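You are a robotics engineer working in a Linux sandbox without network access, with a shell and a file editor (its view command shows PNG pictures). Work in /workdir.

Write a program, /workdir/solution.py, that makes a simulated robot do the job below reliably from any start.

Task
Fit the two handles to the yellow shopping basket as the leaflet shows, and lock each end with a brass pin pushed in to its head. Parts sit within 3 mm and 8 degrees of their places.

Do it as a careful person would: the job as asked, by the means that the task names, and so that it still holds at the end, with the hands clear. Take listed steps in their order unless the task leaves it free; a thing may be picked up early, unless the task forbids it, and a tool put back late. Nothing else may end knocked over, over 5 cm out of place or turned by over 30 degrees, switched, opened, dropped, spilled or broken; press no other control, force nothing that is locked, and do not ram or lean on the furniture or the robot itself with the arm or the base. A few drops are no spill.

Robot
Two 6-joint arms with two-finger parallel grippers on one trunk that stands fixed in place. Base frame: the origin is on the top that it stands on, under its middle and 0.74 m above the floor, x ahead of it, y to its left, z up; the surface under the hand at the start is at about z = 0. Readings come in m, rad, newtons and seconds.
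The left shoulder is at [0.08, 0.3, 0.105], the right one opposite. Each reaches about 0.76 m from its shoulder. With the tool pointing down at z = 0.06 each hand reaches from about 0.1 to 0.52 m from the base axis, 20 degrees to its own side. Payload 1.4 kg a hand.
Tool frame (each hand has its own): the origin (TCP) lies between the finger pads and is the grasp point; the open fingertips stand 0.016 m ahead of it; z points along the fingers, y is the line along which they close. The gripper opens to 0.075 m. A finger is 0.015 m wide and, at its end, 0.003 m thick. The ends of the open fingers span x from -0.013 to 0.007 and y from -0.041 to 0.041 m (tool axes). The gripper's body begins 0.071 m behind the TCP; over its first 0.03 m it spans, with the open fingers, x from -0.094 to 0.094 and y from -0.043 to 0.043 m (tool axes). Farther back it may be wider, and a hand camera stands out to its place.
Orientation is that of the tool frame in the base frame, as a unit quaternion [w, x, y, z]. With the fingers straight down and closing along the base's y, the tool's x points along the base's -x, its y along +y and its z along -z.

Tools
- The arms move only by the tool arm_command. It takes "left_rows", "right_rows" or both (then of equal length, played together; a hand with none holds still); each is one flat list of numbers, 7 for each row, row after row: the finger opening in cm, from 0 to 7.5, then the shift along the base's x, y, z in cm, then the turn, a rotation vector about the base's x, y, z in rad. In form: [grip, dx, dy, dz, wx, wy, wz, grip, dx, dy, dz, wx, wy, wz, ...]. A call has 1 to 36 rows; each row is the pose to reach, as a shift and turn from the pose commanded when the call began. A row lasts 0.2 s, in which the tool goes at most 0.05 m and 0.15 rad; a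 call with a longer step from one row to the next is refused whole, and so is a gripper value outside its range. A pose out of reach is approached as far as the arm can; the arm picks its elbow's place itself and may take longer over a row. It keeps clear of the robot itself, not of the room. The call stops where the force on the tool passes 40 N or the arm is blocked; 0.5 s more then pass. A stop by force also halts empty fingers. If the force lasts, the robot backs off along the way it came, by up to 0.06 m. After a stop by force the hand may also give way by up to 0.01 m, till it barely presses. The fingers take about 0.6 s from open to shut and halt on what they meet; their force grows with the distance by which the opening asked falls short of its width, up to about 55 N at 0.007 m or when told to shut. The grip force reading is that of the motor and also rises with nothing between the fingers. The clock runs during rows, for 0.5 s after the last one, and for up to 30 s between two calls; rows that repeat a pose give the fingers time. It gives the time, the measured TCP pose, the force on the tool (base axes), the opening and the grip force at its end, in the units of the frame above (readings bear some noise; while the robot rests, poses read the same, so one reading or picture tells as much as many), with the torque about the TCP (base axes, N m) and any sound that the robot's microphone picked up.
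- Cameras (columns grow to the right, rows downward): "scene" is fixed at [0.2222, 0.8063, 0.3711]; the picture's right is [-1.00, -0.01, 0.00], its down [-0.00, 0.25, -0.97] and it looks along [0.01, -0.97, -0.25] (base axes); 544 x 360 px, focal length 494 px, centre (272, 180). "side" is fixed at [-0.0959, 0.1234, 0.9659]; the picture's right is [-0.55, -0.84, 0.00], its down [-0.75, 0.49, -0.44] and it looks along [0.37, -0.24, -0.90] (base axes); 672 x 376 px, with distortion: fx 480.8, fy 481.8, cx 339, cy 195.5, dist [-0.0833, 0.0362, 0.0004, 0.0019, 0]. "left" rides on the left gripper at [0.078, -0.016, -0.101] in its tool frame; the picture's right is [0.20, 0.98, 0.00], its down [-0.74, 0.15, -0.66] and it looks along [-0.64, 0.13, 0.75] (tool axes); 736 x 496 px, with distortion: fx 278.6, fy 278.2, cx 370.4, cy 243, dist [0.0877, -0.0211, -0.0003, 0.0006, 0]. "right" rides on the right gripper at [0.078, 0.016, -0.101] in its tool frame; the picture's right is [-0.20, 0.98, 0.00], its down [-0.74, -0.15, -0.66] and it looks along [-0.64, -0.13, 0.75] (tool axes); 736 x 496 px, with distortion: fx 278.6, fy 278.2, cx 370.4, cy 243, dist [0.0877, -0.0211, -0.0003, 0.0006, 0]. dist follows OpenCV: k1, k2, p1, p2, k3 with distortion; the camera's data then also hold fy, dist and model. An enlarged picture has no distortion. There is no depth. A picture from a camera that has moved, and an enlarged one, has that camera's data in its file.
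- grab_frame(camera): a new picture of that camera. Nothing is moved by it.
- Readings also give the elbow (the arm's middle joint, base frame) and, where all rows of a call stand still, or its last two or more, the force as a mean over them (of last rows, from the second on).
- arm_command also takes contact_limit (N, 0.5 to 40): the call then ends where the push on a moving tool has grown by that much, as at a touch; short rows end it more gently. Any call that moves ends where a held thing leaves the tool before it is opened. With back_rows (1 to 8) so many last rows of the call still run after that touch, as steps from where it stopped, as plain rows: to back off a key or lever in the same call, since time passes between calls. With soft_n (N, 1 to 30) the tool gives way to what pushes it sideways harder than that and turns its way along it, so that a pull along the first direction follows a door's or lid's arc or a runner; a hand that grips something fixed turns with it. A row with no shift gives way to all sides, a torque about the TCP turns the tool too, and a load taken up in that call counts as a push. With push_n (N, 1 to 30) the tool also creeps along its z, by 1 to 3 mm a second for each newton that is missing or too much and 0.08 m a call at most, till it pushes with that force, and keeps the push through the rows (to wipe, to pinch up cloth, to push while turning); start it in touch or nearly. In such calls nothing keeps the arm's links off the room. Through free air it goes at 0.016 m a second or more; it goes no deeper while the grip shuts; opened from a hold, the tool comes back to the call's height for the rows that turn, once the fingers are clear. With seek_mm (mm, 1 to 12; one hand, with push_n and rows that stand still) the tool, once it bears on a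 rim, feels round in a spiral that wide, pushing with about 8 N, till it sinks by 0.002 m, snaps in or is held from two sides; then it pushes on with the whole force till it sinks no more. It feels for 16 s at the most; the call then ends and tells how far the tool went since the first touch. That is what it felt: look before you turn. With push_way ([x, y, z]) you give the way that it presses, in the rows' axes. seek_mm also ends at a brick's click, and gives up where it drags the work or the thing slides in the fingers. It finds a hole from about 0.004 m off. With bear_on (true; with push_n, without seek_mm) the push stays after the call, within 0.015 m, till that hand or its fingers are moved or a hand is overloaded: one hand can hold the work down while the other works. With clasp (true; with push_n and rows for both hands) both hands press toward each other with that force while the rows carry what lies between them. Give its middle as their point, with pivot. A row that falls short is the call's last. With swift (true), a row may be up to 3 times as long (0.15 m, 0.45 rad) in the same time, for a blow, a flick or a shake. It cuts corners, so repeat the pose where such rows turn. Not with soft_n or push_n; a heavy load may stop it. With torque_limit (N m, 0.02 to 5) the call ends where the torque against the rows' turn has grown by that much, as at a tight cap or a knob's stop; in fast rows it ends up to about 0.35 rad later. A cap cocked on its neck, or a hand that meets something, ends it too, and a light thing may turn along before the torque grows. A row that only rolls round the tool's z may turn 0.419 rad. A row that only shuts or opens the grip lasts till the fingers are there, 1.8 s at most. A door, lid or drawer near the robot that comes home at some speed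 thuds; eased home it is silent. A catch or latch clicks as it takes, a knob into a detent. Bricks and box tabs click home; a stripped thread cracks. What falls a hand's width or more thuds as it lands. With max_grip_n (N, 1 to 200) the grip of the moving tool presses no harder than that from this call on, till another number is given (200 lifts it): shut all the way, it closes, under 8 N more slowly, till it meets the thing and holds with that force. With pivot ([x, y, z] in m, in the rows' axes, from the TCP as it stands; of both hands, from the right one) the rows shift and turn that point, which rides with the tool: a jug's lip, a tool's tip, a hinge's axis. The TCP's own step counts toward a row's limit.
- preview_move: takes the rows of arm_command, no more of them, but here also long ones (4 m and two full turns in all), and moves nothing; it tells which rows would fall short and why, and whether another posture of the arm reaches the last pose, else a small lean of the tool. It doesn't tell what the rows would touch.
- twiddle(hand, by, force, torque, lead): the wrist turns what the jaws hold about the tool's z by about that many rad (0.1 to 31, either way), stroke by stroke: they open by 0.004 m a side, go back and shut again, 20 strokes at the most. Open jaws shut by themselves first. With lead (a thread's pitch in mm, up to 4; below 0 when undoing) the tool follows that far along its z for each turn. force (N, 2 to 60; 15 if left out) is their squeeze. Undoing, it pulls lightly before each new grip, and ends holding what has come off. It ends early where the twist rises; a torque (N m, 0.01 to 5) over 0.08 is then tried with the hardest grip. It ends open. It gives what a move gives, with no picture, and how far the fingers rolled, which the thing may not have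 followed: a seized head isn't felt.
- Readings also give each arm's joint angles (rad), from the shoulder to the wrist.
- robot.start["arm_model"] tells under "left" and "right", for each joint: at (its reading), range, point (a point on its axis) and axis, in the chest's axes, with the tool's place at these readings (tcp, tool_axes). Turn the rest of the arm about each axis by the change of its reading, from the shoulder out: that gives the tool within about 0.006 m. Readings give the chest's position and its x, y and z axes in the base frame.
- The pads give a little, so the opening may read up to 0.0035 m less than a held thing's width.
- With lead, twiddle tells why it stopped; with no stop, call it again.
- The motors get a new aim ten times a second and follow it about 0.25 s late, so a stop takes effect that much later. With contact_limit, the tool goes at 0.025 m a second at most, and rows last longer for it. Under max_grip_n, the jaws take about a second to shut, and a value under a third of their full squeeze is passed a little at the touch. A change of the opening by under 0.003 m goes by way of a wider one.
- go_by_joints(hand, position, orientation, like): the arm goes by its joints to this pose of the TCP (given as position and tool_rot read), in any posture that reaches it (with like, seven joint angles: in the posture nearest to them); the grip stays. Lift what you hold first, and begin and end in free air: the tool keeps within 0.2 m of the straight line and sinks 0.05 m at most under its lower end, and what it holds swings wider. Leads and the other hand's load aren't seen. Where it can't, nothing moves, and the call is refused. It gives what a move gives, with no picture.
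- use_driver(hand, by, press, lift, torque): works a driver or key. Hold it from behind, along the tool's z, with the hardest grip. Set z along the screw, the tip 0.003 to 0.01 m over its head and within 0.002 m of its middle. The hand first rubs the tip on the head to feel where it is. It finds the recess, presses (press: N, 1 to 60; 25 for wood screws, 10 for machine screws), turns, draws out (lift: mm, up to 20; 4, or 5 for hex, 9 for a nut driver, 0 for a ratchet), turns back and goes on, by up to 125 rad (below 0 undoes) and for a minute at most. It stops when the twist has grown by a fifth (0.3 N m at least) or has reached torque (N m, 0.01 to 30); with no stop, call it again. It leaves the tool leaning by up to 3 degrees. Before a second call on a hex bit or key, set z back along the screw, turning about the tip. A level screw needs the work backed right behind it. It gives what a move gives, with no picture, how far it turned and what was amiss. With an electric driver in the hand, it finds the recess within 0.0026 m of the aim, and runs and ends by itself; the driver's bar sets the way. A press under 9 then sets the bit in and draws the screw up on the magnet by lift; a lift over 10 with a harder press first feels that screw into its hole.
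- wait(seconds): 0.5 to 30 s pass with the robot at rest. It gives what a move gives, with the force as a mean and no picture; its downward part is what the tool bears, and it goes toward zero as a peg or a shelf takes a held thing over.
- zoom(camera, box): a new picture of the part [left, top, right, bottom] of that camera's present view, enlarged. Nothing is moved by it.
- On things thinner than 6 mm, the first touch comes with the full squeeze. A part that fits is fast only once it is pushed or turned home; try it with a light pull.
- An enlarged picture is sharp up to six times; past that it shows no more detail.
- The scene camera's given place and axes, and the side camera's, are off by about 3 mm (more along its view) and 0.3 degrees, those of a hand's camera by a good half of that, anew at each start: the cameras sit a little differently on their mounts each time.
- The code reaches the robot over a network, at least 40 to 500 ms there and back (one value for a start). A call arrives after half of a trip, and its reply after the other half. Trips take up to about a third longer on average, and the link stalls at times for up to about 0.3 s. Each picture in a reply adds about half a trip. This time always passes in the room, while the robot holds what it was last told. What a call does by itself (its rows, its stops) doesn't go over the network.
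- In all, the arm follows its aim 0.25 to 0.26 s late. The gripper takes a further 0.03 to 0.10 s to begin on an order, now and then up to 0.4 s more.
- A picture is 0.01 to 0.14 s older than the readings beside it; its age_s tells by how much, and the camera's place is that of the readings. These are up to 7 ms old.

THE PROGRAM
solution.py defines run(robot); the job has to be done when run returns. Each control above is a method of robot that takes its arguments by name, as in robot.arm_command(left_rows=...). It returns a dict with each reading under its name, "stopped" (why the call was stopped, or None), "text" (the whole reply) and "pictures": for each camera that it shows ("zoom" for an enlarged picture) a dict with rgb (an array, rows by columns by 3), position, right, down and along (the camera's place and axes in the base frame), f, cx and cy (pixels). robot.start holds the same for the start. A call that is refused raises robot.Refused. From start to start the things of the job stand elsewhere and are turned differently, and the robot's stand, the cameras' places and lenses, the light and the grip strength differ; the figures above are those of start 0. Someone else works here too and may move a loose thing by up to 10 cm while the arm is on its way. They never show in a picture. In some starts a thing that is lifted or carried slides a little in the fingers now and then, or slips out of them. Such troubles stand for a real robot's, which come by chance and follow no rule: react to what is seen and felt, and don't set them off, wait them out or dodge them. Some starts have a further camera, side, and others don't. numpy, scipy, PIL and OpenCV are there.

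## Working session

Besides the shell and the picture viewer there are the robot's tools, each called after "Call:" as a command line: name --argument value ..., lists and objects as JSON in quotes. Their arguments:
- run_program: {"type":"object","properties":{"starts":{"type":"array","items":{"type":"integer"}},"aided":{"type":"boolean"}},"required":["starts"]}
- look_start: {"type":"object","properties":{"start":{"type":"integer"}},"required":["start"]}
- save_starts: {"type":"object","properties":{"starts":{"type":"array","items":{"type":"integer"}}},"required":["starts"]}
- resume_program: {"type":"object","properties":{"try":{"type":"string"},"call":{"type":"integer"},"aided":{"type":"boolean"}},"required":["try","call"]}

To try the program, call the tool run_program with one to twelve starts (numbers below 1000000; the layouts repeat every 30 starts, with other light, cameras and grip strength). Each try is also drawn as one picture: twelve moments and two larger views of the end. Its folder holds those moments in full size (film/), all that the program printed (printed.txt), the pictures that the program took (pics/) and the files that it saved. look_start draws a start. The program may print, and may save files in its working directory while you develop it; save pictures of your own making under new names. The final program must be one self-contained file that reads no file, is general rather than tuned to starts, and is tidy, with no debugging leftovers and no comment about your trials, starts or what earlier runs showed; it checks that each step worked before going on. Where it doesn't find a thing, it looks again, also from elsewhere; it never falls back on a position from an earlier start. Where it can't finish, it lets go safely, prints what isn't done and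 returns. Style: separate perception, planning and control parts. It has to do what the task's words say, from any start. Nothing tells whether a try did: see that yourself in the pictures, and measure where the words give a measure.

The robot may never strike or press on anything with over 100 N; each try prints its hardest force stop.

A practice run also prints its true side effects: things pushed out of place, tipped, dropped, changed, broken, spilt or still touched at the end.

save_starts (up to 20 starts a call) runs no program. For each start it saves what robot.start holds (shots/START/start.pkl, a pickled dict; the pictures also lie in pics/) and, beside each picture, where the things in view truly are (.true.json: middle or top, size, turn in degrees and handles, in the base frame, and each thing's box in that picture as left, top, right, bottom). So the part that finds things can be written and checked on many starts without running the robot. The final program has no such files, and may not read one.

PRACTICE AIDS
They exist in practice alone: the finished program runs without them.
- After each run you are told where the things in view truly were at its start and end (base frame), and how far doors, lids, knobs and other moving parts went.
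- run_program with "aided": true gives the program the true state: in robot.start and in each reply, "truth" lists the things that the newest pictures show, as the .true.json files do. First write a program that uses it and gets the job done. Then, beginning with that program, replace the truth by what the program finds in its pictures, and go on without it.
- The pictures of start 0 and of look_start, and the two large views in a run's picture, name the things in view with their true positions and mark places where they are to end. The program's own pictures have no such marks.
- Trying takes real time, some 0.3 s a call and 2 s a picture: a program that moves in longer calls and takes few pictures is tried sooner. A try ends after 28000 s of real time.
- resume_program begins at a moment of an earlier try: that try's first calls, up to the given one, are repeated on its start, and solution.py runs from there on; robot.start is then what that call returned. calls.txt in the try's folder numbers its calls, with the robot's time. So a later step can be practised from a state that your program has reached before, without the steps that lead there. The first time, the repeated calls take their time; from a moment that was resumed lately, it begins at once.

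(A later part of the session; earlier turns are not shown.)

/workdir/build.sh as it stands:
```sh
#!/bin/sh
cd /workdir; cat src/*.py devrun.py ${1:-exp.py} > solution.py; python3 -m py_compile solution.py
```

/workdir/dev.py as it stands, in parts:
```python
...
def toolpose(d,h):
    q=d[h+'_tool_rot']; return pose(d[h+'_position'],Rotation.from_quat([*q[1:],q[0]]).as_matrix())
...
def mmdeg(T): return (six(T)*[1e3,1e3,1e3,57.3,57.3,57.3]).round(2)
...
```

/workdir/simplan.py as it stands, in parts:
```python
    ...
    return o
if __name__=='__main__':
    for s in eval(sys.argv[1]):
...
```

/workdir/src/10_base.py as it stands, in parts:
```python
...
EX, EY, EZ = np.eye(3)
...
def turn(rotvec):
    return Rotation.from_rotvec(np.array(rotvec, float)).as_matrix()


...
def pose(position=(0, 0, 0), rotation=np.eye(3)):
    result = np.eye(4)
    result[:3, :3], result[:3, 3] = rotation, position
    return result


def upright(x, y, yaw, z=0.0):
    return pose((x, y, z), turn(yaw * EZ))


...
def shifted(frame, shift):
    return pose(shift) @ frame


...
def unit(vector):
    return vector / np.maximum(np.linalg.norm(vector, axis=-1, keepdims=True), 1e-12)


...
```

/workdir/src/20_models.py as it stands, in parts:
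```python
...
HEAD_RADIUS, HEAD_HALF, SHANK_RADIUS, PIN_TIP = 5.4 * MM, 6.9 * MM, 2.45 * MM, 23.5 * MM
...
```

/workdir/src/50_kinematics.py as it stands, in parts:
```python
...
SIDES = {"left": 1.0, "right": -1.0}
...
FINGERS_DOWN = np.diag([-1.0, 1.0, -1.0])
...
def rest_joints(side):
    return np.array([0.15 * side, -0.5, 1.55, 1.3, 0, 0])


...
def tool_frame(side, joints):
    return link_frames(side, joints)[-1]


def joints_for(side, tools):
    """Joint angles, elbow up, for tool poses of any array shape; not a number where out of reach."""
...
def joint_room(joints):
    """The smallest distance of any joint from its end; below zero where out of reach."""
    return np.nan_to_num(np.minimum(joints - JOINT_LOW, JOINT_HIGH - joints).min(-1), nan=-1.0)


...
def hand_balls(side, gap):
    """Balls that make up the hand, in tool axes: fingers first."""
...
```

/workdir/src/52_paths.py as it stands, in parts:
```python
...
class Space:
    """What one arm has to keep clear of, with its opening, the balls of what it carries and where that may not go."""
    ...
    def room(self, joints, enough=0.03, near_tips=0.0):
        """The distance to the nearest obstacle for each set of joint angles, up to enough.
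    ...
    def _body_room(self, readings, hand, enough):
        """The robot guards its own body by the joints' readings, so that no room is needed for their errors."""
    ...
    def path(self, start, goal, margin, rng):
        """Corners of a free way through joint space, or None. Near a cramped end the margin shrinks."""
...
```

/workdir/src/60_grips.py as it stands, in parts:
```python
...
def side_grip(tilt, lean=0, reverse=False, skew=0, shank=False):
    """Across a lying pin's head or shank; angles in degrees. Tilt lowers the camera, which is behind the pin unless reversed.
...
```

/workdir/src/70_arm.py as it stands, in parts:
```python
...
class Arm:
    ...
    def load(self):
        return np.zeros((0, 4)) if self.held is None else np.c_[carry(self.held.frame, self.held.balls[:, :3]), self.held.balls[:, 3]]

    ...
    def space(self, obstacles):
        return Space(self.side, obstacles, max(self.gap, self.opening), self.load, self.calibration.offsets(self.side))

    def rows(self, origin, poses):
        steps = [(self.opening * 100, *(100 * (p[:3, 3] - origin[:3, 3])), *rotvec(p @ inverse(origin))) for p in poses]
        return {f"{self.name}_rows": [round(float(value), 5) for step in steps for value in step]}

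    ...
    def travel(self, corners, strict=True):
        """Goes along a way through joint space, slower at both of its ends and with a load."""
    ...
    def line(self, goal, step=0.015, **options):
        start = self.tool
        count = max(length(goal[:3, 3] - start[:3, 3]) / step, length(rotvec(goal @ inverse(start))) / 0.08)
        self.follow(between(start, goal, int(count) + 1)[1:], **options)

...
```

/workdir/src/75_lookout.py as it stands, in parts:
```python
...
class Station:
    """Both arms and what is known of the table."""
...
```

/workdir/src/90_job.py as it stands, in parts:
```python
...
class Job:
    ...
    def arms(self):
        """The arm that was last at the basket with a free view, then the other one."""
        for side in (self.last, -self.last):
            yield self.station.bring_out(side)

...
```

```bash
cd /workdir && cat src/50_kinematics.py; grep -l preview_move *.py old/* tmp/*.py 2>/dev/null; ls runs | sed 's/_start.*//' | uniq -c | tr '\n' ' '; cat dev.py v.py
```

```text
# =============================================================================
# Planning: the arms' geometry
# =============================================================================

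SIDES = {"left": 1.0, "right": -1.0}
OPEN = 0.075
# Joints: azimuth, shoulder, elbow, wrist pitch, wrist lean, roll.
JOINT_LOW = np.array([-2.0, -1.536, 0.56, -1.536, -1.536, -2.059])
JOINT_HIGH = np.array([2.0, 2.059, 3.054, 1.536, 1.536, 2.059])
UPPER_ARM, FOREARM, WRIST_DROP = 0.264, np.array([0.245, 0, 0.06]), 0.074
WRIST_TO_TCP = np.array([0.044, 0, 0.1662])
FINGERS_DOWN = np.diag([-1.0, 1.0, -1.0])
JOINT_OFFSETS = np.array([(0, 0, 0), (0.02, 0, 0.105), (0, 0, UPPER_ARM), FOREARM, (0, 0, -WRIST_DROP), (0, 0, 0)])
JOINT_AXES = (2, 1, 1, 1, 0, 2)
JOINT_ZEROS = np.array([0, 0, np.pi / 2, np.pi / 2, 0, 0])


def arm_base(side):
    return np.array([0.06, 0.3 * side, 0.0])


def rest_joints(side):
    return np.array([0.15 * side, -0.5, 1.55, 1.3, 0, 0])


def link_frames(side, joints):
    """Frames of the six links and of the tool, for joint angles of any array shape."""
    angles = np.asarray(joints) - JOINT_ZEROS
    frame = np.broadcast_to(pose(arm_base(side)), (*angles.shape[:-1], 4, 4))
    frames = []
    for index, axis in enumerate(JOINT_AXES):
        step = np.tile(pose(JOINT_OFFSETS[index]), (*angles.shape[:-1], 1, 1))
        a, b = (axis + 1) % 3, (axis + 2) % 3
        step[..., a, a] = step[..., b, b] = np.cos(angles[..., index])
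        step[..., b, a] = np.sin(angles[..., index])
        step[..., a, b] = -step[..., b, a]
        frame = frame @ step
        frames.append(frame)
    return [*frames, frame @ pose(FINGERS_DOWN @ WRIST_TO_TCP, FINGERS_DOWN)]


def tool_frame(side, joints):
    return link_frames(side, joints)[-1]


def joints_for(side, tools):
    """Joint angles, elbow up, for tool poses of any array shape; not a number where out of reach."""
    wrist = tools[..., :3, 3] - tools[..., :3, :3] @ WRIST_TO_TCP - arm_base(side)
    azimuth = np.arctan2(wrist[..., 1], wrist[..., 0])
    rows = tools[..., :3, :3] @ FINGERS_DOWN
    cos, sin = np.cos(azimuth)[..., None], np.sin(azimuth)[..., None]
    ahead, aside = cos * rows[..., 0, :] + sin * rows[..., 1, :], cos * rows[..., 1, :] - sin * rows[..., 0, :]
    lean = -np.arcsin(np.clip(aside[..., 2], -1, 1))
    pitch, roll = np.arctan2(ahead[..., 2], rows[..., 2, 2]), np.arctan2(aside[..., 0], aside[..., 1])
    out = length(wrist[..., :2]) - JOINT_OFFSETS[1, 0] + WRIST_DROP * np.sin(pitch)
    up = wrist[..., 2] - JOINT_OFFSETS[1, 2] + WRIST_DROP * np.cos(pitch)
    span = np.hypot(out, up)
    spread = (UPPER_ARM ** 2 + span ** 2 - FOREARM @ FOREARM) / (2 * UPPER_ARM * span)
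    shoulder = np.arctan2(out, up) - np.arccos(np.where(np.abs(spread) < 0.99, spread, np.nan))
    rise = np.arctan2(up - UPPER_ARM * np.cos(shoulder), out - UPPER_ARM * np.sin(shoulder))
    elbow = np.arctan2(FOREARM[2], FOREARM[0]) - rise - shoulder + np.pi / 2
    return np.stack([azimuth, shoulder, elbow, pitch + np.pi - shoulder - elbow, lean, roll], -1)


def joint_room(joints):
    """The smallest distance of any joint from its end; below zero where out of reach."""
    return np.nan_to_num(np.minimum(joints - JOINT_LOW, JOINT_HIGH - joints).min(-1), nan=-1.0)


def hull_points(pieces, spacing):
    """Points along all lines between the corners of each convex piece, thinned to about the spacing."""
    blend = np.linspace(0, 1, 21)[:, None, None, None]
    cloud = np.concatenate([(blend * piece[:, None] + (1 - blend) * piece).reshape(-1, 3) for piece in pieces])
    kept, gaps = [], np.full(len(cloud), np.inf)
    for point in np.concatenate(pieces):
        if len(kept) == 0 or length(np.array(kept) - point).min() > 2 * MM:
            kept.append(point)
            gaps = np.minimum(gaps, length(cloud - point))
    while gaps.max() > spacing:
        kept.append(cloud[gaps.argmax()])
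        gaps = np.minimum(gaps, length(cloud - kept[-1]))
    return np.array(kept)


def beads(start, end, count, radius):
    return np.c_[np.linspace(start, end, count), np.full(count, radius)]


FINGER_POINTS = np.r_[hull_points(FINGER_PIECES[:1], 6 * MM), hull_points([*FINGER_PIECES[1:], CARRIAGE], 14 * MM)]
PALM_POINTS = hull_points([PALM], 18 * MM)
# Balls (x, y, z, radius) that fill each link, by the link's index.
LINK_BALLS = {1: beads((0, 0, 0.03), (0, 0, UPPER_ARM), 6, 0.042),
              2: beads((0.04, 0, 0.06), FOREARM, 6, 0.037),
              3: np.r_[beads((0.035, 0, -0.025), (0.055, 0, -0.074), 2, 0.035), beads((0.07, 0, -0.074), 0, 1, 0.033)]}


def hand_balls(side, gap):
    """Balls that make up the hand, in tool axes: fingers first."""
    finger = FINGER_POINTS + gap / 2 * EY
    camera = (0.086, -0.0176 * side, -0.11)
    return np.r_[np.c_[np.r_[finger, finger * (1, -1, 1), PALM_POINTS], np.zeros(2 * len(finger) + len(PALM_POINTS))],
                 beads((-0.044, 0, -0.11), (-0.044, 0, -0.185), 4, 0.032), beads((-0.08, 0, -0.105), 0, 1, 0.022),
                 beads((-0.005, 0, -0.11), camera, 9, 0.007), beads(camera, 0, 1, 0.019)]


def placed(frames, balls):
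    """Balls given in the frames (N, 4, 4), in base axes: (N, M, 4)."""
    centres = balls[:, :3] @ frames[:, :3, :3].transpose(0, 2, 1) + frames[:, None, :3, 3]
    return np.concatenate([centres, np.broadcast_to(balls[:, 3:], (*centres.shape[:2], 1))], -1)

devrun.py
solution.py
      1 003       1 004       1 005       1 006       1 007       1 008       1 009       1 010       1 011       1 012       1 013       3 014       1 015       1 016       1 017       1 018      12 019       1 020       1 021       8 022       8 023       6 024      10 025      12 026 import glob,json,pickle,os,sys
for f in sorted(glob.glob('/workdir/src/*.py')): exec(compile(open(f).read(),f,'exec'))
np.set_printoptions(precision=4,suppress=True,linewidth=160)
def loadpic(run,n):
    f=glob.glob(f'{run}/pics/{n:03d}_*.json')[0]; P=json.load(open(f))
    P['rgb']=cv2.imread(f[:-5]+'.png')[:,:,::-1].copy(); return Picture(P)
def bgr(p): return np.clip(p.rgb[:,:,::-1],0,255).astype(np.uint8).copy()
def tile(ims,n,out='/workdir/tmp/a.png',k=1):
    H=max(i.shape[0] for i in ims);W=max(i.shape[1] for i in ims)
    cs=[np.pad(i,((0,H-i.shape[0]),(0,W-i.shape[1]),(0,0))) for i in ims]
    while len(cs)%n: cs.append(np.zeros_like(cs[0]))
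    im=np.vstack([np.hstack(cs[i:i+n]) for i in range(0,len(cs),n)])
    if k!=1: im=cv2.resize(im,None,fx=k,fy=k,interpolation=cv2.INTER_AREA)
    cv2.imwrite(out,im)
def dots(im,uv,col,k=1,r=1):
    for u,v in np.reshape(uv,(-1,2)):
        if abs(u)<5000 and abs(v)<5000: cv2.circle(im,(int(((u+.5)*k-.5)*16),int(((v+.5)*k-.5)*16)),int(r*16),col,-1,cv2.LINE_AA,4)
def toolpose(d,h):
    q=d[h+'_tool_rot']; return pose(d[h+'_position'],Rotation.from_quat([*q[1:],q[0]]).as_matrix())
def draw(P,k=1):
    im=bgr(P); im[P.free==0]=im[P.free==0]//2+np.array([60,0,0],np.uint8)
    return cv2.resize(im,None,fx=k,fy=k,interpolation=cv2.INTER_CUBIC) if k!=1 else im
def draw_basket(P,T,k=1,im=None):
    im=draw(P,k) if im is None else im
    m=WEAVE_MODEL.match(P,T,1.5*MM); dots(im,P.pixels(carry(T,m.points)),(0,0,255),k,1)
    for lo,hi in socket_boxes(): dots(im,P.pixels(carry(T,np.array(list(itertools.product(*zip(lo,hi)))))),(255,0,255),k,1.2)
    return im
def draw_outline(model,P,T,k=1,im=None,reach=MM):
    im=draw(P,k) if im is None else im
    pts,_,_=model.outline(carry(inverse(T),P.eye)); dots(im,P.pixels(carry(T,pts)),(255,0,0),k,1.3)
    m=match_outline(model,P,T,reach); dots(im,m.pixels,(0,0,255),k,1.1)
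    return im
def mmdeg(T): return (six(T)*[1e3,1e3,1e3,57.3,57.3,57.3]).round(2)
def loadrun(run):
    """log entries of a run, with 'file' set on those that took a picture"""
    run=glob.glob(f'/workdir/runs/{run:03d}_*')[0] if isinstance(run,int) else run
    L=pickle.load(open(run+'/dump.pkl','rb'))
    F=[f for f in sorted(glob.glob(run+'/pics/*.json'),key=lambda f:int(os.path.basename(f).split('_')[0])) if not os.path.basename(f).startswith('000') and 'true' not in f]
    E=[e for e in L if e['name'] in('grab_frame','zoom')]
    F=F[len(F)-len(E):]
    for e,f in zip(E,F): e['file']=f
    return L
def entrypic(e):
    f=e['file']; P=json.load(open(f)); P['rgb']=cv2.imread(f[:-5]+'.png')[:,:,::-1].copy(); h=e['kw']['camera']
    first=sorted(glob.glob(os.path.dirname(f)+f'/*_{h}.png'))[0]
    P=Picture(P,white_balance(cv2.imread(first)[:,:,::-1])); P.h=h
    if h in SIDES:
        P.tool=toolpose(e['read'],h); P.mount=inverse(P.tool)@P.camera; P.gap=e['read'][h+'_finger_gap']
        if e.get('extra'): P.tool,P.mount=e['extra'][h]; P.camera=P.tool@P.mount
        P.cover([carry(P.tool,p) for p in gripper_pieces(P.gap)],0.02)
    return P
def survey(run):
    """plain pictures of a survey run, with the cameras of the final calibration"""
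    L=loadrun(run); D=pickle.load(open(run+'/sweep.pkl','rb')); cal=Calibration(); cal.state=D['cal'].copy()
    for side in(1,-1): cal.state[cal._of(side)][cal.PASSING]=0
    out=[];zooms=[]
    for e in L:
        if e['name'] not in('grab_frame','zoom'): continue
        P=entrypic(e); h=e['kw']['camera']; side=SIDES[h]; raw=Picture(dict(json.load(open(e['file'])),rgb=P.rgb))
        rd=toolpose(e['read'],h); ang=joints_for(side,rd); P.camera=cal.true_tool(side,ang)@inverse(rd)@raw.camera@cal.seat(side)
        o=[k for k in SIDES if k!=h][0]; oj=joints_for(-side,cal.true_tool(-side,joints_for(-side,toolpose(e['read'],o))))
        P.cover([b.corners() for b in arm_boxes(-side,oj,OPEN)+arm_boxes(side,joints_for(side,cal.true_tool(side,ang)),OPEN)[:2]],.02)
        P.note=e['note']; (out if e['name']=='grab_frame' else zooms).append(P)
    truth=[]
    for e in L:
        for x in e['truth'] or []:
            if not any(y['name']==x['name'] and length(np.array(y['centre'])-x['centre'])<.004 for y in truth): truth.append(x)
    return out,zooms,D['basket'],truth

def trace(*a): pass
def truths(*a): pass
class Halt(Exception): pass
def station_at(run,n):
    """a Station as it was just after call n; its robot raises Halt"""
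    L=loadrun(run); e=L[n-1]; x=(L[n] if n<len(L) else e)['extra']
    class R:
        Refused=ValueError
        def __getattr__(s,name):
            def call(**kw): raise Halt(name)
            return call
    r=R(); pics={}
    for h in SIDES:
        f=sorted(glob.glob(f'{run}/pics/*_{h}.png'))[0]; pics[h]=dict(json.load(open(f[:-4]+'.json')),rgb=cv2.imread(f)[:,:,::-1].copy())
    first={}
    for h in SIDES:
        g=next(a for a in L if a['name']=='grab_frame' and a['kw']['camera']==h); first.update({k:v for k,v in g['read'].items() if k.startswith(h)})
        pics[h]=dict(json.load(open(g['file'])),rgb=pics[h]['rgb'])
    r.__dict__['start']=dict(first,pictures=pics); S=Station(r)
    k=x if 'scene' in x else dict(pickle.load(open(run+'/scenes.pkl','rb'))[-1]); d=dict(k['scene']); d['others']=[Box(*b) for b in d['others']]
    S.scene=Scene(**d); S.scene.basket=x['basket']
    for a in S.arms.values():
        a.read(e['read']); a.opening=a.gap
        if a.name in x['held']: a.held=Held(x['held'][a.name],x.get('balls',{}).get(a.name,PIN_BALLS),None)
    S.calibration.state=k['cal'] if 'cal' in k else k['state']
    return S
"""v.py RUN:N ... shows the pictures taken at those calls"""
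from dev import *
ims=[]; C={}
for a in sys.argv[1:]:
    if ':' not in a: continue
    r,ns=a.split(':'); L=C.setdefault(r,loadrun('runs/'+r))
    for n in ns.split(','):
        e=[e for e in L if e['n']<=int(n) and e.get('file')][-1]; im=bgr(entrypic(e)); cv2.putText(im,f"{r} {e['n']}",(5,20),0,.7,(0,0,255),2); ims.append(im)
k=[a for a in sys.argv[1:] if ':' not in a]
tile(ims,int(k[0]) if k else 3,k=float(k[1]) if len(k)>1 else .66)
```

View /workdir/runs/026_start11/film.png

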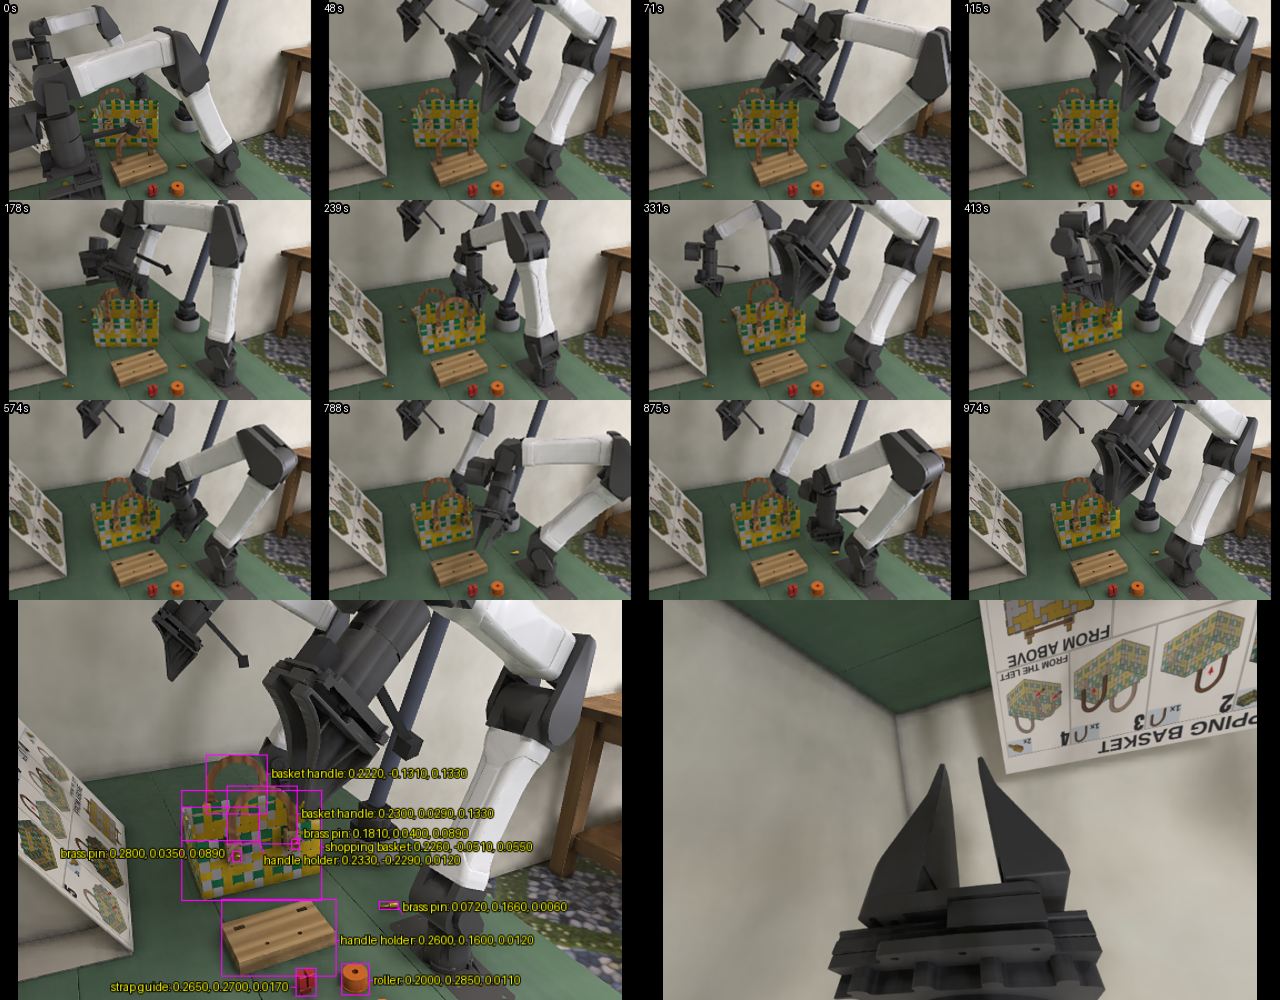

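```bash
cd /workdir && cat > exp_prev.py <<'EOF'
LIMIT=300
def go(robot):
    S=Station(robot); arm=S.arms[1]
    arm.travel([arm.joints, arm.joints - (0, 0.25, 0, 0, 0, 0), rest_joints(arm.side)], strict=False)
    pin=upright(0.072,0.166,np.radians(-14),HEAD_RADIUS)
    g=side_grip(0,0,False)
    tools=[shifted(pin@g.open,z*EZ) for z in (0.1,0.06,0.04,0.02,0.01,0,0.01,0.02,0.06)]+[shifted(pin@g.open,y*EY) for y in (-.02,0,.02,.04,-.02)]
    j=joints_for(1,tools[0]); way=list(tool_frame(1,np.linspace(arm.joints,j,8)[1:]))
    t0=_time.time()
    r=robot.preview_move(**arm.rows(arm.reading,way+tools[1:]))
    print(_time.time()-t0,{k:v for k,v in r.items() if k not in('pictures','truth')})
    print(arm.space([]).room(joints_for(1,np.array(tools))))
    t0=_time.time()
    r=robot.preview_move(**arm.rows(arm.reading,tools[:1]))
    print(_time.time()-t0,{k:v for k,v in r.items() if k not in('pictures','truth')})
    r=robot.preview_move(**arm.rows(arm.reading,tools[5:6]))
    print({k:v for k,v in r.items() if k not in('pictures','truth')})
EOF
./build.sh exp_prev.py
```

```text
(no output)
```

Call:
run_program --starts '[11]' --aided true

```text
start 11: the program ran to its end; ended at 3 s after 4 calls; force stops 0; side effects: none; picture: runs/027_start11/film.png
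truly, at the start (base frame, m): shopping basket middle [0.223, -0.03, 0.055], turned -116.0 degrees; basket handle middle [0.26, 0.135, 0.065], turned -90.0 degrees; brass pin middle [0.143, 0.204, 0.006], turned -120.0 degrees; brass pin middle [0.456, 0.138, 0.006], turned 45.0 degrees; basket handle middle [0.23, -0.204, 0.065], turned -84.0 degrees; brass pin middle [0.355, -0.215, 0.006], turned -119.0 degrees; brass pin middle [0.336, -0.342, 0.006], turned 121.0 degrees; wing nut middle [0.325, 0.295, 0.01], turned -20.0 degrees; wing nut middle [0.325, 0.37, 0.01], turned -70.0 degrees; strap guide middle [0.265, 0.27, 0.017], turned -90.0 degrees; brass spacer middle [0.265, 0.325, 0.011], turned -90.0 degrees; brass spacer middle [0.265, 0.375, 0.011], turned -90.0 degrees; handle holder middle [0.233, -0.229, 0.012], turned -84.0 degrees; handle holder middle [0.26, 0.16, 0.012], turned -90.0 degrees; leaflet middle [0.534, -0.12, 0.133], turned -95.0 degrees; roller middle [0.2, 0.285, 0.011], turned -90.0 degrees
truly, at the end (base frame, m): shopping basket middle [0.223, -0.03, 0.055], turned -116.0 degrees; basket handle middle [0.26, 0.135, 0.065], turned -90.0 degrees; brass pin middle [0.143, 0.204, 0.006], turned -120.0 degrees; brass pin middle [0.456, 0.138, 0.006], turned 45.0 degrees; basket handle middle [0.23, -0.204, 0.065], turned -84.0 degrees; brass pin middle [0.355, -0.215, 0.006], turned -119.0 degrees; brass pin middle [0.336, -0.342, 0.006], turned 121.0 degrees; handle holder middle [0.233, -0.229, 0.012], turned -84.0 degrees; leaflet middle [0.534, -0.12, 0.133], turned -95.0 degrees; strap guide middle [0.265, 0.27, 0.017], turned -90.0 degrees; brass spacer middle [0.265, 0.325, 0.011], turned -90.0 degrees; brass spacer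 middle [0.265, 0.375, 0.011], turned -90.0 degrees; wing nut middle [0.325, 0.37, 0.01], turned -70.0 degrees; wing nut middle [0.325, 0.295, 0.01], turned -20.0 degrees; roller middle [0.2, 0.355, 0.011], turned -90.0 degrees; roller middle [0.2, 0.285, 0.011], turned -90.0 degrees
0.6984503269195557 {'stopped': None, 'text': "left hand would fall short: row 9, 10, 11, 12, 13, 14, 16, 17, 18, 19, 20 (row 9: the arm would meet the robot's body; short by 0.018 m and 0.0 rad; no clear posture reaches the last pose from here; it does with the tool turned by [0.122, 0.506, 0.0] rad about the base axes)", 'left hand would fall short': "row 9, 10, 11, 12, 13, 14, 16, 17, 18, 19, 20 (row 9: the arm would meet the robot's body; short by 0.018 m and 0.0 rad; no clear posture reaches the last pose from here; it does with the tool turned by [0.122, 0.506, 0.0] rad about the base axes)"}
[ 0.03    0.0246  0.0117 -0.0024 -0.0095 -0.0166 -0.0095 -0.0024  0.0246 -0.0024 -0.0166 -0.0287 -0.0294 -0.0024]
0.3747425079345703 {'stopped': None, 'text': 'left hand would fall short: row 1 (row 1: joint 4 at its end (1 is at the shoulder); short by 0.185 m and 0.489 rad; another posture of the arm reaches the last pose)', 'left hand would fall short': 'row 1 (row 1: joint 4 at its end (1 is at the shoulder); short by 0.185 m and 0.489 rad; another posture of the arm reaches the last pose)'}
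{'stopped': None, 'text': "left hand would fall short: row 1 (row 1: the arm would meet the robot's body; short by 0.082 m and 0.175 rad; no clear posture reaches the last pose from here)", 'left hand would fall short': "row 1 (row 1: the arm would meet the robot's body; short by 0.082 m and 0.175 rad; no clear posture reaches the last pose from here)"}
real 4 s cpu 2 calls 4 sim 2.6
```

```bash
cd /workdir && grep -h "out of reach, app" runs/02[2-6]_start*/trace.txt | sed -E 's/.*\(row [0-9]+: //; s/; short.*//' | sort | uniq -c; cat > tmp/oor.py <<'EOF'
from dev import *
import re
for run in sorted(glob.glob('runs/02[56]_start*')):
    if not os.path.exists(run+'/dump.pkl'): continue
    L=pickle.load(open(run+'/dump.pkl','rb')); last=-9
    for e in L:
        if 'out of reach' in e['text'] and e['name']=='arm_command':
            m=re.search(r'(left|right) hand out of reach.*?\(row \d+: (.*?); short by ([\d.]+) m and ([\d.]+)',e['text'])
            h=m[1]; side=SIDES[h]; T=toolpose(e['read'],h); j=joints_for(side,T); gap=e['read'][h+'_finger_gap']
            if e['n']-last>3: print(run[5:],e['n'],h,m[2][:25],m[3],m[4],'tool',mmdeg(T)[:3].round(),'j',j.round(2),'room %.1f'%(1e3*Space(side,[],gap)._body_room(j[None],hand_balls(side,gap),0.05)[0]),'gap %.0f'%(gap*1e3))
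            last=e['n']
EOF
python tmp/oor.py
```

```text
      1 joint 4 at its end (1 is at the shoulder)
      1 joint 6 at its end (1 is at the shoulder)
     35 the arm would meet the robot's body
025_start11 146 right joint 6 at its end (1 is  0.009 0.0 tool [ 290. -227.   88.] j [-0.15  0.01  2.11  1.34  0.9   2.05] room 49.8 gap 26
025_start19 145 left the arm would meet the ro 0.004 0.017 tool [155.  51. 171.] j [-1.24 -0.66  2.3   0.61  0.1   0.12] room 53.0 gap 14
025_start19 157 left the arm would meet the ro 0.004 0.017 tool [153.  49. 170.] j [-1.28 -0.67  2.32  0.58  0.15  0.16] room 53.0 gap 14
025_start19 166 left the arm would meet the ro 0.003 0.052 tool [146.  62. 170.] j [-1.3  -0.72  2.33  0.64  0.16  0.17] room 53.0 gap 14
025_start19 176 left the arm would meet the ro 0.002 0.052 tool [146.  62. 170.] j [-1.3  -0.72  2.33  0.64  0.16  0.17] room 53.0 gap 14
025_start19 306 left the arm would meet the ro 0.014 0.07 tool [160. 177. 156.] j [-0.12 -0.68  2.29  1.36 -0.92 -1.03] room -0.8 gap 13
026_start11 501 left the arm would meet the ro 0.008 0.0 tool [ 51. 158.  55.] j [-1.58 -0.82  2.6   1.07  0.21  1.44] room 30.7 gap 21
026_start11 553 left the arm would meet the ro 0.008 0.017 tool [ 55. 154.  33.] j [-1.31 -0.47  2.55  1.01 -0.01  1.17] room 23.8 gap 21
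026_start11 599 left the arm would meet the ro 0.007 0.017 tool [ 54. 152.  30.] j [-1.32 -0.46  2.56  0.99 -0.01  1.18] room 22.4 gap 21
026_start19 316 right the arm would meet the ro 0.004 0.0 tool [ 107. -171.   27.] j [ 1.49 -0.7   2.67  0.91 -0.42 -0.9 ] room 15.7 gap 26
026_start19 481 left the arm would meet the ro 0.003 0.0 tool [ 38. 148.  41.] j [-1.77 -1.02  2.76  0.82  0.23  0.74] room 26.4 gap 22
026_start19 538 left the arm would meet the ro 0.003 0.0 tool [ 36. 145.  24.] j [-1.86 -0.71  2.7   0.78  0.31  0.79] room 34.0 gap 22
026_start19 549 left the arm would meet the ro 0.003 0.0 tool [ 33. 148.  28.] j [-1.89 -0.73  2.69  0.81  0.32  0.82] room 32.1 gap 22
026_start19 553 left the arm would meet the ro 0.003 0.0 tool [ 32. 148.  28.] j [-1.9  -0.73  2.69  0.81  0.33  0.82] room 32.2 gap 22
026_start23 392 left the arm would meet the ro 0.004 0.0 tool [181. 213.  49.] j [-0.8  -0.81  2.63  1.11 -0.08 -1.95] room 7.0 gap 26
026_start23 445 right the arm would meet the ro 0.004 0.0 tool [193. 209.  46.] j [1.38 0.91 0.84 1.24 0.04 1.75] room 12.1 gap 22
```

```bash
cd /workdir && cat > exp_prev.py <<'EOF'
LIMIT=900
import re
def go(robot):
    S=Station(robot); rng=np.random.default_rng()
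    for arm in S.arms.values(): arm.travel([arm.joints, arm.joints - (0, 0.25, 0, 0, 0, 0), rest_joints(arm.side)], strict=False)
    out=[]; t0=_time.time()
    while _time.time()-t0<420:
        side=1.0 if rng.random()<.8 else -1.0; arm=S.arms[side]; gap=rng.choice([0.0,0.022,0.034]); arm.opening=gap
        sp=Space(side,[],gap); hand=hand_balls(side,gap)
        N=60
        P=rng.uniform((0.0,-0.12,0.0),(0.27,0.5,0.2),(N,3))*(1,side,1); P[:,2]=0.012+P[:,2]*(rng.random(N)<.5)
        R=[turn(np.r_[rng.normal(size=2)*.33,0])@turn(rng.uniform(-np.pi,np.pi)*EZ)@FINGERS_DOWN for _ in range(N)]
        T=np.array([pose(p,r) for p,r in zip(P,R)]); J=joints_for(side,T); ok=joint_room(J)>0.04; T,J=T[ok],J[ok]
        if not len(T): continue
        room=sp._body_room(J,hand,0.06); ok=(room>-0.015)&(room<0.03)
        if not ok.any(): continue
        B=T[ok][0]
        D=unit(rng.normal(size=(12,3))+(0,0,.3)); D[:,2]=np.abs(D[:,2])
        A=np.array([shifted(B,0.07*d) for d in D]); JA=joints_for(side,A); ok=joint_room(JA)>0.05
        if not ok.any(): continue
        ra=sp._body_room(JA[ok],hand,0.1); i=ra.argmax()
        if ra[i]<0.04: continue
        d=D[ok][i]; line=np.array([shifted(B,s*d) for s in np.arange(0.07,-0.035,-0.004)]); JL=joints_for(side,line)
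        n=np.argmax(np.r_[joint_room(JL)<0.01,True]); line,JL=line[:n],JL[:n]
        if n<10: continue
        way=list(tool_frame(side,np.linspace(arm.angles,JL[0],9)[1:-1]))
        try: r=robot.r.preview_move(**arm.rows(arm.reading,way+list(line)))
        except robot.Refused as e: out.append(dict(refused=str(e))); continue
        out.append(dict(side=side,gap=gap,J=JL,text=r['text'],skip=len(way)))
    pickle.dump(out,open('probe.pkl','wb')); print(len(out))
EOF
./build.sh exp_prev.py
```

```text
(no output)
```

Call:
run_program --starts '[11,19,18,23,3,5]' --aided true

```text
start 11: the program ran to its end; ended at 138 s after 653 calls; force stops 0; side effects: none; picture: runs/028_start11/film.png
truly, at the start (base frame, m): shopping basket middle [0.223, -0.03, 0.055], turned -116.0 degrees; basket handle middle [0.26, 0.135, 0.065], turned -90.0 degrees; brass pin middle [0.143, 0.204, 0.006], turned -120.0 degrees; brass pin middle [0.456, 0.138, 0.006], turned 45.0 degrees; basket handle middle [0.23, -0.204, 0.065], turned -84.0 degrees; brass pin middle [0.355, -0.215, 0.006], turned -119.0 degrees; brass pin middle [0.336, -0.342, 0.006], turned 121.0 degrees; wing nut middle [0.325, 0.295, 0.01], turned -20.0 degrees; wing nut middle [0.325, 0.37, 0.01], turned -70.0 degrees; strap guide middle [0.265, 0.27, 0.017], turned -90.0 degrees; brass spacer middle [0.265, 0.325, 0.011], turned -90.0 degrees; brass spacer middle [0.265, 0.375, 0.011], turned -90.0 degrees; handle holder middle [0.233, -0.229, 0.012], turned -84.0 degrees; handle holder middle [0.26, 0.16, 0.012], turned -90.0 degrees; leaflet middle [0.534, -0.12, 0.133], turned -95.0 degrees; roller middle [0.2, 0.285, 0.011], turned -90.0 degrees
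truly, at the end (base frame, m): shopping basket middle [0.223, -0.03, 0.055], turned -116.0 degrees; basket handle middle [0.26, 0.135, 0.065], turned -90.0 degrees; brass pin middle [0.143, 0.204, 0.006], turned -120.0 degrees; brass pin middle [0.456, 0.138, 0.006], turned 45.0 degrees; basket handle middle [0.23, -0.204, 0.065], turned -84.0 degrees; brass pin middle [0.355, -0.215, 0.006], turned -119.0 degrees; brass pin middle [0.336, -0.342, 0.006], turned 121.0 degrees; strap guide middle [0.265, 0.27, 0.017], turned -90.0 degrees; brass spacer middle [0.265, 0.325, 0.011], turned -90.0 degrees; brass spacer middle [0.265, 0.375, 0.011], turned -90.0 degrees; wing nut middle [0.325, 0.37, 0.01], turned -70.0 degrees; wing nut middle [0.325, 0.295, 0.01], turned -20.0 degrees; roller middle [0.2, 0.355, 0.011], turned -90.0 degrees; roller middle [0.2, 0.285, 0.011], turned -90.0 degrees; handle holder middle [0.233, -0.229, 0.012], turned -84.0 degrees; handle holder middle [0.26, 0.16, 0.012], turned -90.0 degrees
651
real 424 s cpu 22 calls 2 sim 5.1

start 19: the program ran to its end; ended at 120 s after 673 calls; force stops 0; side effects: none; picture: runs/028_start19/film.png
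truly, at the start (base frame, m): shopping basket middle [0.255, 0.007, 0.055], turned -61.0 degrees; basket handle middle [0.26, 0.185, 0.065], turned -90.0 degrees; brass pin middle [0.058, 0.139, 0.006], turned -148.0 degrees; brass pin middle [0.392, 0.19, 0.006], turned -14.0 degrees; basket handle middle [0.26, -0.165, 0.065], turned -90.0 degrees; brass pin middle [0.105, -0.156, 0.006], turned -42.0 degrees; brass pin middle [0.436, -0.233, 0.006], turned 85.0 degrees; wing nut middle [0.325, 0.345, 0.01], turned -20.0 degrees; strap guide middle [0.265, 0.32, 0.017], turned -90.0 degrees; wing nut middle [0.325, 0.42, 0.01], turned -70.0 degrees; brass spacer middle [0.265, 0.375, 0.011], turned -90.0 degrees; handle holder middle [0.26, 0.21, 0.012], turned -90.0 degrees; handle holder middle [0.26, -0.19, 0.012], turned -90.0 degrees; brass spacer middle [0.265, 0.425, 0.011], turned -90.0 degrees; roller middle [0.2, 0.335, 0.011], turned -90.0 degrees; roller middle [0.2, 0.405, 0.011], turned -90.0 degrees
truly, at the end (base frame, m): shopping basket middle [0.255, 0.007, 0.055], turned -61.0 degrees; basket handle middle [0.26, 0.185, 0.065], turned -90.0 degrees; brass pin middle [0.058, 0.139, 0.006], turned -148.0 degrees; brass pin middle [0.392, 0.19, 0.006], turned -14.0 degrees; basket handle middle [0.26, -0.165, 0.065], turned -90.0 degrees; brass pin middle [0.105, -0.156, 0.006], turned -42.0 degrees; brass pin middle [0.436, -0.233, 0.006], turned 85.0 degrees; strap guide middle [0.265, 0.32, 0.017], turned -90.0 degrees; brass spacer middle [0.265, 0.375, 0.011], turned -90.0 degrees; wing nut middle [0.325, 0.345, 0.01], turned -20.0 degrees; roller middle [0.2, 0.335, 0.011], turned -90.0 degrees; brass spacer middle [0.265, 0.425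, 0.011], turned -90.0 degrees; roller middle [0.2, 0.405, 0.011], turned -90.0 degrees; wing nut middle [0.325, 0.42, 0.01], turned -70.0 degrees; handle holder middle [0.26, 0.21, 0.012], turned -90.0 degrees; handle holder middle [0.26, -0.19, 0.012], turned -90.0 degrees
671
real 425 s cpu 22 calls 2 sim 5.0

start 18: the program ran to its end; ended at 151 s after 617 calls; force stops 0; side effects: none; picture: runs/028_start18/film.png
truly, at the start (base frame, m): shopping basket middle [0.285, 0.009, 0.055], turned -93.0 degrees; basket handle middle [0.228, 0.159, 0.065], turned -87.0 degrees; brass pin middle [0.067, 0.159, 0.006], turned 116.0 degrees; brass pin middle [0.11, 0.22, 0.006], turned -23.0 degrees; basket handle middle [0.226, -0.194, 0.065], turned -107.0 degrees; brass pin middle [0.085, -0.015, 0.006], turned 124.0 degrees; brass pin middle [0.346, -0.229, 0.006], turned -157.0 degrees; wing nut middle [0.275, 0.345, 0.01], turned -20.0 degrees; wing nut middle [0.275, 0.42, 0.01], turned -70.0 degrees; strap guide middle [0.215, 0.32, 0.017], turned -90.0 degrees; brass spacer middle [0.215, 0.375, 0.011], turned -90.0 degrees; handle holder middle [0.219, -0.218, 0.012], turned -107.0 degrees; handle holder middle [0.227, 0.184, 0.012], turned -87.0 degrees; roller middle [0.15, 0.335, 0.011], turned -90.0 degrees; leaflet middle [0.541, 0.028, 0.133], turned -94.0 degrees; cover plate middle [0.326, 0.61, 0.017], turned -90.0 degrees
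truly, at the end (base frame, m): shopping basket middle [0.285, 0.009, 0.055], turned -93.0 degrees; basket handle middle [0.228, 0.159, 0.065], turned -87.0 degrees; brass pin middle [0.067, 0.159, 0.006], turned 116.0 degrees; brass pin middle [0.11, 0.22, 0.006], turned -23.0 degrees; basket handle middle [0.226, -0.194, 0.065], turned -107.0 degrees; brass pin middle [0.085, -0.015, 0.006], turned 124.0 degrees; brass pin middle [0.346, -0.229, 0.006], turned -157.0 degrees; strap guide middle [0.215, 0.32, 0.017], turned -90.0 degrees; wing nut middle [0.275, 0.345, 0.01], turned -20.0 degrees; brass spacer middle [0.215, 0.375, 0.011], turned -90.0 degrees; wing nut middle [0.275, 0.42, 0.01], turned -70.0 degrees; handle holder middle [0.219, -0.218, 0.012], turned -107.0 degrees; brass spacer middle [0.215, 0.425, 0.011], turned -90.0 degrees; roller middle [0.15, 0.335, 0.011], turned -90.0 degrees; roller middle [0.15, 0.405, 0.011], turned -90.0 degrees; handle holder middle [0.227, 0.184, 0.012], turned -87.0 degrees
615
real 425 s cpu 20 calls 2 sim 5.2

start 23: the program ran to its end; ended at 72 s after 760 calls; force stops 0; side effects: none; picture: runs/028_start23/film.png
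truly, at the start (base frame, m): shopping basket middle [0.255, -0.07, 0.055], turned 2.0 degrees; basket handle middle [0.26, 0.135, 0.065], turned -90.0 degrees; brass pin middle [0.128, 0.073, 0.006], turned -115.0 degrees; brass pin middle [0.198, 0.214, 0.006], turned -91.0 degrees; basket handle middle [0.239, -0.228, 0.065], turned -91.0 degrees; wing nut middle [0.325, 0.295, 0.01], turned -20.0 degrees; wing nut middle [0.325, 0.37, 0.01], turned -70.0 degrees; strap guide middle [0.265, 0.27, 0.017], turned -90.0 degrees; brass spacer middle [0.265, 0.325, 0.011], turned -90.0 degrees; brass spacer middle [0.265, 0.375, 0.011], turned -90.0 degrees; handle holder middle [0.239, -0.253, 0.012], turned -91.0 degrees; handle holder middle [0.26, 0.16, 0.012], turned -90.0 degrees; roller middle [0.2, 0.285, 0.011], turned -90.0 degrees; roller middle [0.2, 0.355, 0.011], turned -90.0 degrees; cover plate middle [0.376, 0.56, 0.017], turned -90.0 degrees; leaflet middle [0.516, -0.038, 0.133], turned -93.0 degrees
truly, at the end (base frame, m): shopping basket middle [0.255, -0.07, 0.055], turned 2.0 degrees; basket handle middle [0.26, 0.135, 0.065], turned -90.0 degrees; brass pin middle [0.128, 0.073, 0.006], turned -115.0 degrees; brass pin middle [0.198, 0.214, 0.006], turned -91.0 degrees; basket handle middle [0.239, -0.228, 0.065], turned -91.0 degrees; strap guide middle [0.265, 0.27, 0.017], turned -90.0 degrees; brass spacer middle [0.265, 0.325, 0.011], turned -90.0 degrees; brass spacer middle [0.265, 0.375, 0.011], turned -90.0 degrees; wing nut middle [0.325, 0.295, 0.01], turned -20.0 degrees; wing nut middle [0.325, 0.37, 0.01], turned -70.0 degrees; roller middle [0.2, 0.355, 0.011], turned -90.0 degrees; roller middle [0.2, 0.285, 0.011],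 turned -90.0 degrees; handle holder middle [0.239, -0.253, 0.012], turned -91.0 degrees; handle holder middle [0.26, 0.16, 0.012], turned -90.0 degrees; straightener base middle [0.26, 0.572, 0.03], turned -90.0 degrees; cover plate middle [0.376, 0.56, 0.017], turned -90.0 degrees
758
real 424 s cpu 26 calls 2 sim 4.9

start 3: the program ran to its end; ended at 109 s after 725 calls; force stops 0; side effects: none; picture: runs/028_start3/film.png
truly, at the start (base frame, m): shopping basket middle [0.294, 0.01, 0.055], turned -91.0 degrees; basket handle middle [0.223, 0.222, 0.065], turned -93.0 degrees; brass pin middle [0.162, -0.002, 0.006], turned -169.0 degrees; basket handle middle [0.325, -0.198, 0.065], turned -103.0 degrees; brass pin middle [0.065, -0.164, 0.006], turned 54.0 degrees; brass pin middle [0.318, -0.125, 0.006], turned -160.0 degrees; wing nut middle [0.325, 0.345, 0.01], turned -20.0 degrees; handle holder middle [0.32, -0.223, 0.012], turned -103.0 degrees; strap guide middle [0.265, 0.32, 0.017], turned -90.0 degrees; wing nut middle [0.325, 0.42, 0.01], turned -70.0 degrees; brass spacer middle [0.265, 0.375, 0.011], turned -90.0 degrees; handle holder middle [0.225, 0.247, 0.012], turned -93.0 degrees; brass spacer middle [0.265, 0.425, 0.011], turned -90.0 degrees; roller middle [0.2, 0.335, 0.011], turned -90.0 degrees; roller middle [0.2, 0.405, 0.011], turned -90.0 degrees; leaflet middle [0.566, 0.03, 0.133], turned -104.0 degrees
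truly, at the end (base frame, m): shopping basket middle [0.294, 0.01, 0.055], turned -91.0 degrees; basket handle middle [0.223, 0.222, 0.065], turned -93.0 degrees; brass pin middle [0.162, -0.002, 0.006], turned -169.0 degrees; basket handle middle [0.325, -0.198, 0.065], turned -103.0 degrees; brass pin middle [0.065, -0.164, 0.006], turned 54.0 degrees; brass pin middle [0.318, -0.125, 0.006], turned -160.0 degrees; strap guide middle [0.265, 0.32, 0.017], turned -90.0 degrees; brass spacer middle [0.265, 0.375, 0.011], turned -90.0 degrees; wing nut middle [0.325, 0.345, 0.01], turned -20.0 degrees; roller middle [0.2, 0.335, 0.011], turned -90.0 degrees; handle holder middle [0.225, 0.247, 0.012], turned -93.0 degrees; brass spacer middle [0.265, 0.425, 0.011], turned -90.0 degrees; roller middle [0.2, 0.405, 0.011], turned -90.0 degrees; wing nut middle [0.325, 0.42, 0.01], turned -70.0 degrees; handle holder middle [0.32, -0.223, 0.012], turned -103.0 degrees; straightener base middle [0.26, 0.622, 0.03], turned -90.0 degrees
723
real 424 s cpu 24 calls 2 sim 5.1

start 5: the program ran to its end; ended at 118 s after 676 calls; force stops 0; side effects: none; picture: runs/028_start5/film.png
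truly, at the start (base frame, m): shopping basket middle [0.28, 0.047, 0.055], turned -91.0 degrees; basket handle middle [0.389, 0.271, 0.065], turned -65.0 degrees; brass pin middle [0.165, 0.214, 0.006], turned -149.0 degrees; brass pin middle [0.284, 0.174, 0.006], turned -81.0 degrees; basket handle middle [0.253, -0.091, 0.065], turned -86.0 degrees; brass pin middle [0.11, -0.143, 0.006], turned 73.0 degrees; brass pin middle [0.404, -0.136, 0.006], turned 37.0 degrees; handle holder middle [0.378, 0.294, 0.012], turned -65.0 degrees; wing nut middle [0.325, 0.395, 0.01], turned -20.0 degrees; strap guide middle [0.265, 0.37, 0.017], turned -90.0 degrees; brass spacer middle [0.265, 0.425, 0.011], turned -90.0 degrees; wing nut middle [0.325, 0.47, 0.01], turned -70.0 degrees; roller middle [0.2, 0.385, 0.011], turned -90.0 degrees; handle holder middle [0.254, -0.116, 0.012], turned -86.0 degrees; roller middle [0.2, 0.455, 0.011], turned -90.0 degrees; leaflet middle [0.586, 0.006, 0.133], turned -88.0 degrees
truly, at the end (base frame, m): shopping basket middle [0.28, 0.047, 0.055], turned -91.0 degrees; basket handle middle [0.389, 0.271, 0.065], turned -65.0 degrees; brass pin middle [0.165, 0.214, 0.006], turned -149.0 degrees; brass pin middle [0.284, 0.174, 0.006], turned -81.0 degrees; basket handle middle [0.253, -0.091, 0.065], turned -86.0 degrees; brass pin middle [0.11, -0.143, 0.006], turned 73.0 degrees; brass pin middle [0.404, -0.136, 0.006], turned 37.0 degrees; strap guide middle [0.265, 0.37, 0.017], turned -90.0 degrees; wing nut middle [0.325, 0.395, 0.01], turned -20.0 degrees; roller middle [0.2, 0.385, 0.011], turned -90.0 degrees; brass spacer middle [0.265, 0.425, 0.011], turned -90.0 degrees; handle holder middle [0.378, 0.294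, 0.012], turned -65.0 degrees; roller middle [0.2, 0.455, 0.011], turned -90.0 degrees; wing nut middle [0.325, 0.47, 0.01], turned -70.0 degrees; handle holder middle [0.254, -0.116, 0.012], turned -86.0 degrees; cover plate middle [0.376, 0.66, 0.017], turned -90.0 degrees
674
real 424 s cpu 22 calls 2 sim 5.0
```

```bash
cd /workdir && cat > probe.py <<'EOF'
from dev import *
import re,collections
def loadprobes(pat='runs/028_*'):
    D=[]; why=collections.Counter()
    for f in sorted(glob.glob(pat+'/probe.pkl')):
        for e in pickle.load(open(f,'rb')):
            if 'refused' in e: why['refused']+=1; continue
            m=re.search(r'row ([\d, ]+)\(row (\d+): (.*?); short by ([\d.]+) m and ([\d.]+)',e['text'])
            J=e['J']*([e['side'],1,1,1,e['side'],e['side']]); base=dict(run=f,gap=e['gap'],side=e['side'])
            if not m: why['free']+=1; D.append(dict(base,free=J,hit=None)); continue
            rows=[int(x)-e['skip']-1 for x in m[1].replace(' ','').split(',') if x]
            if 'body' not in m[3]: why[m[3][:20]]+=1; continue
            if rows[0]<1: why['early']+=1; continue
            k=rows[0]; s=float(m[4]); why['hit']+=1
            a=np.clip(k-s/0.004,0,k); i=int(a); j=J[i]+(a-i)*(J[min(i+1,len(J)-1)]-J[i])
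            D.append(dict(base,free=J[:max(i-1,0)],hit=j,short=s,rot=float(m[5]),first=J[k]))
    return D,why
if __name__=='__main__':
    D,why=loadprobes(); print(why)
    H=[d for d in D if d['hit'] is not None]
    print(collections.Counter(d['short'] for d in H).most_common(12)); print(collections.Counter(d['rot'] for d in H))
    for d in H: d['room']=Space(1,[],d['gap'])._body_room(d['hit'][None],hand_balls(1,d['gap']),0.1)[0]
    for r in sorted({d['run'] for d in H}): print(r,np.percentile([d['room']*1e3 for d in H if d['run']==r],[1,10,25,50,75,90,99]).round(1))
    for s in(1,-1): print(s,np.percentile([d['room']*1e3 for d in H if d['side']==s],[1,10,25,50,75,90,99]).round(1))
EOF
python probe.py
```

```text
Counter({'hit': 3138, 'free': 720, 'joint 6 at its end (': 103, 'early': 91, 'joint 4 at its end (': 21, 'joint 4, 6 at its en': 11, 'the arm would meet t': 8})
[(0.006, 779), (0.004, 753), (0.005, 741), (0.007, 443), (0.003, 403), (0.008, 19)]
Counter({0.0: 3138})
runs/028_start11/probe.pkl [-12.4  -4.8   1.2  11.1  21.   32.1  46.7]
runs/028_start18/probe.pkl [-13.7  -4.    3.2  12.6  23.   32.4  47.9]
runs/028_start19/probe.pkl [-12.1  -3.4   3.3  11.   21.9  31.6  49.2]
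runs/028_start23/probe.pkl [-15.1  -3.8   4.4  12.3  22.9  33.6  48.1]
runs/028_start3/probe.pkl [-12.6  -4.2   3.2  13.4  22.9  31.8  46.6]
runs/028_start5/probe.pkl [-14.4  -4.6   3.6  13.   22.9  31.9  49.2]
1 [-13.1  -4.2   3.2  12.3  22.4  32.1  47.5]
-1 [-13.3  -4.7   3.2  12.2  22.8  32.3  50.9]
```

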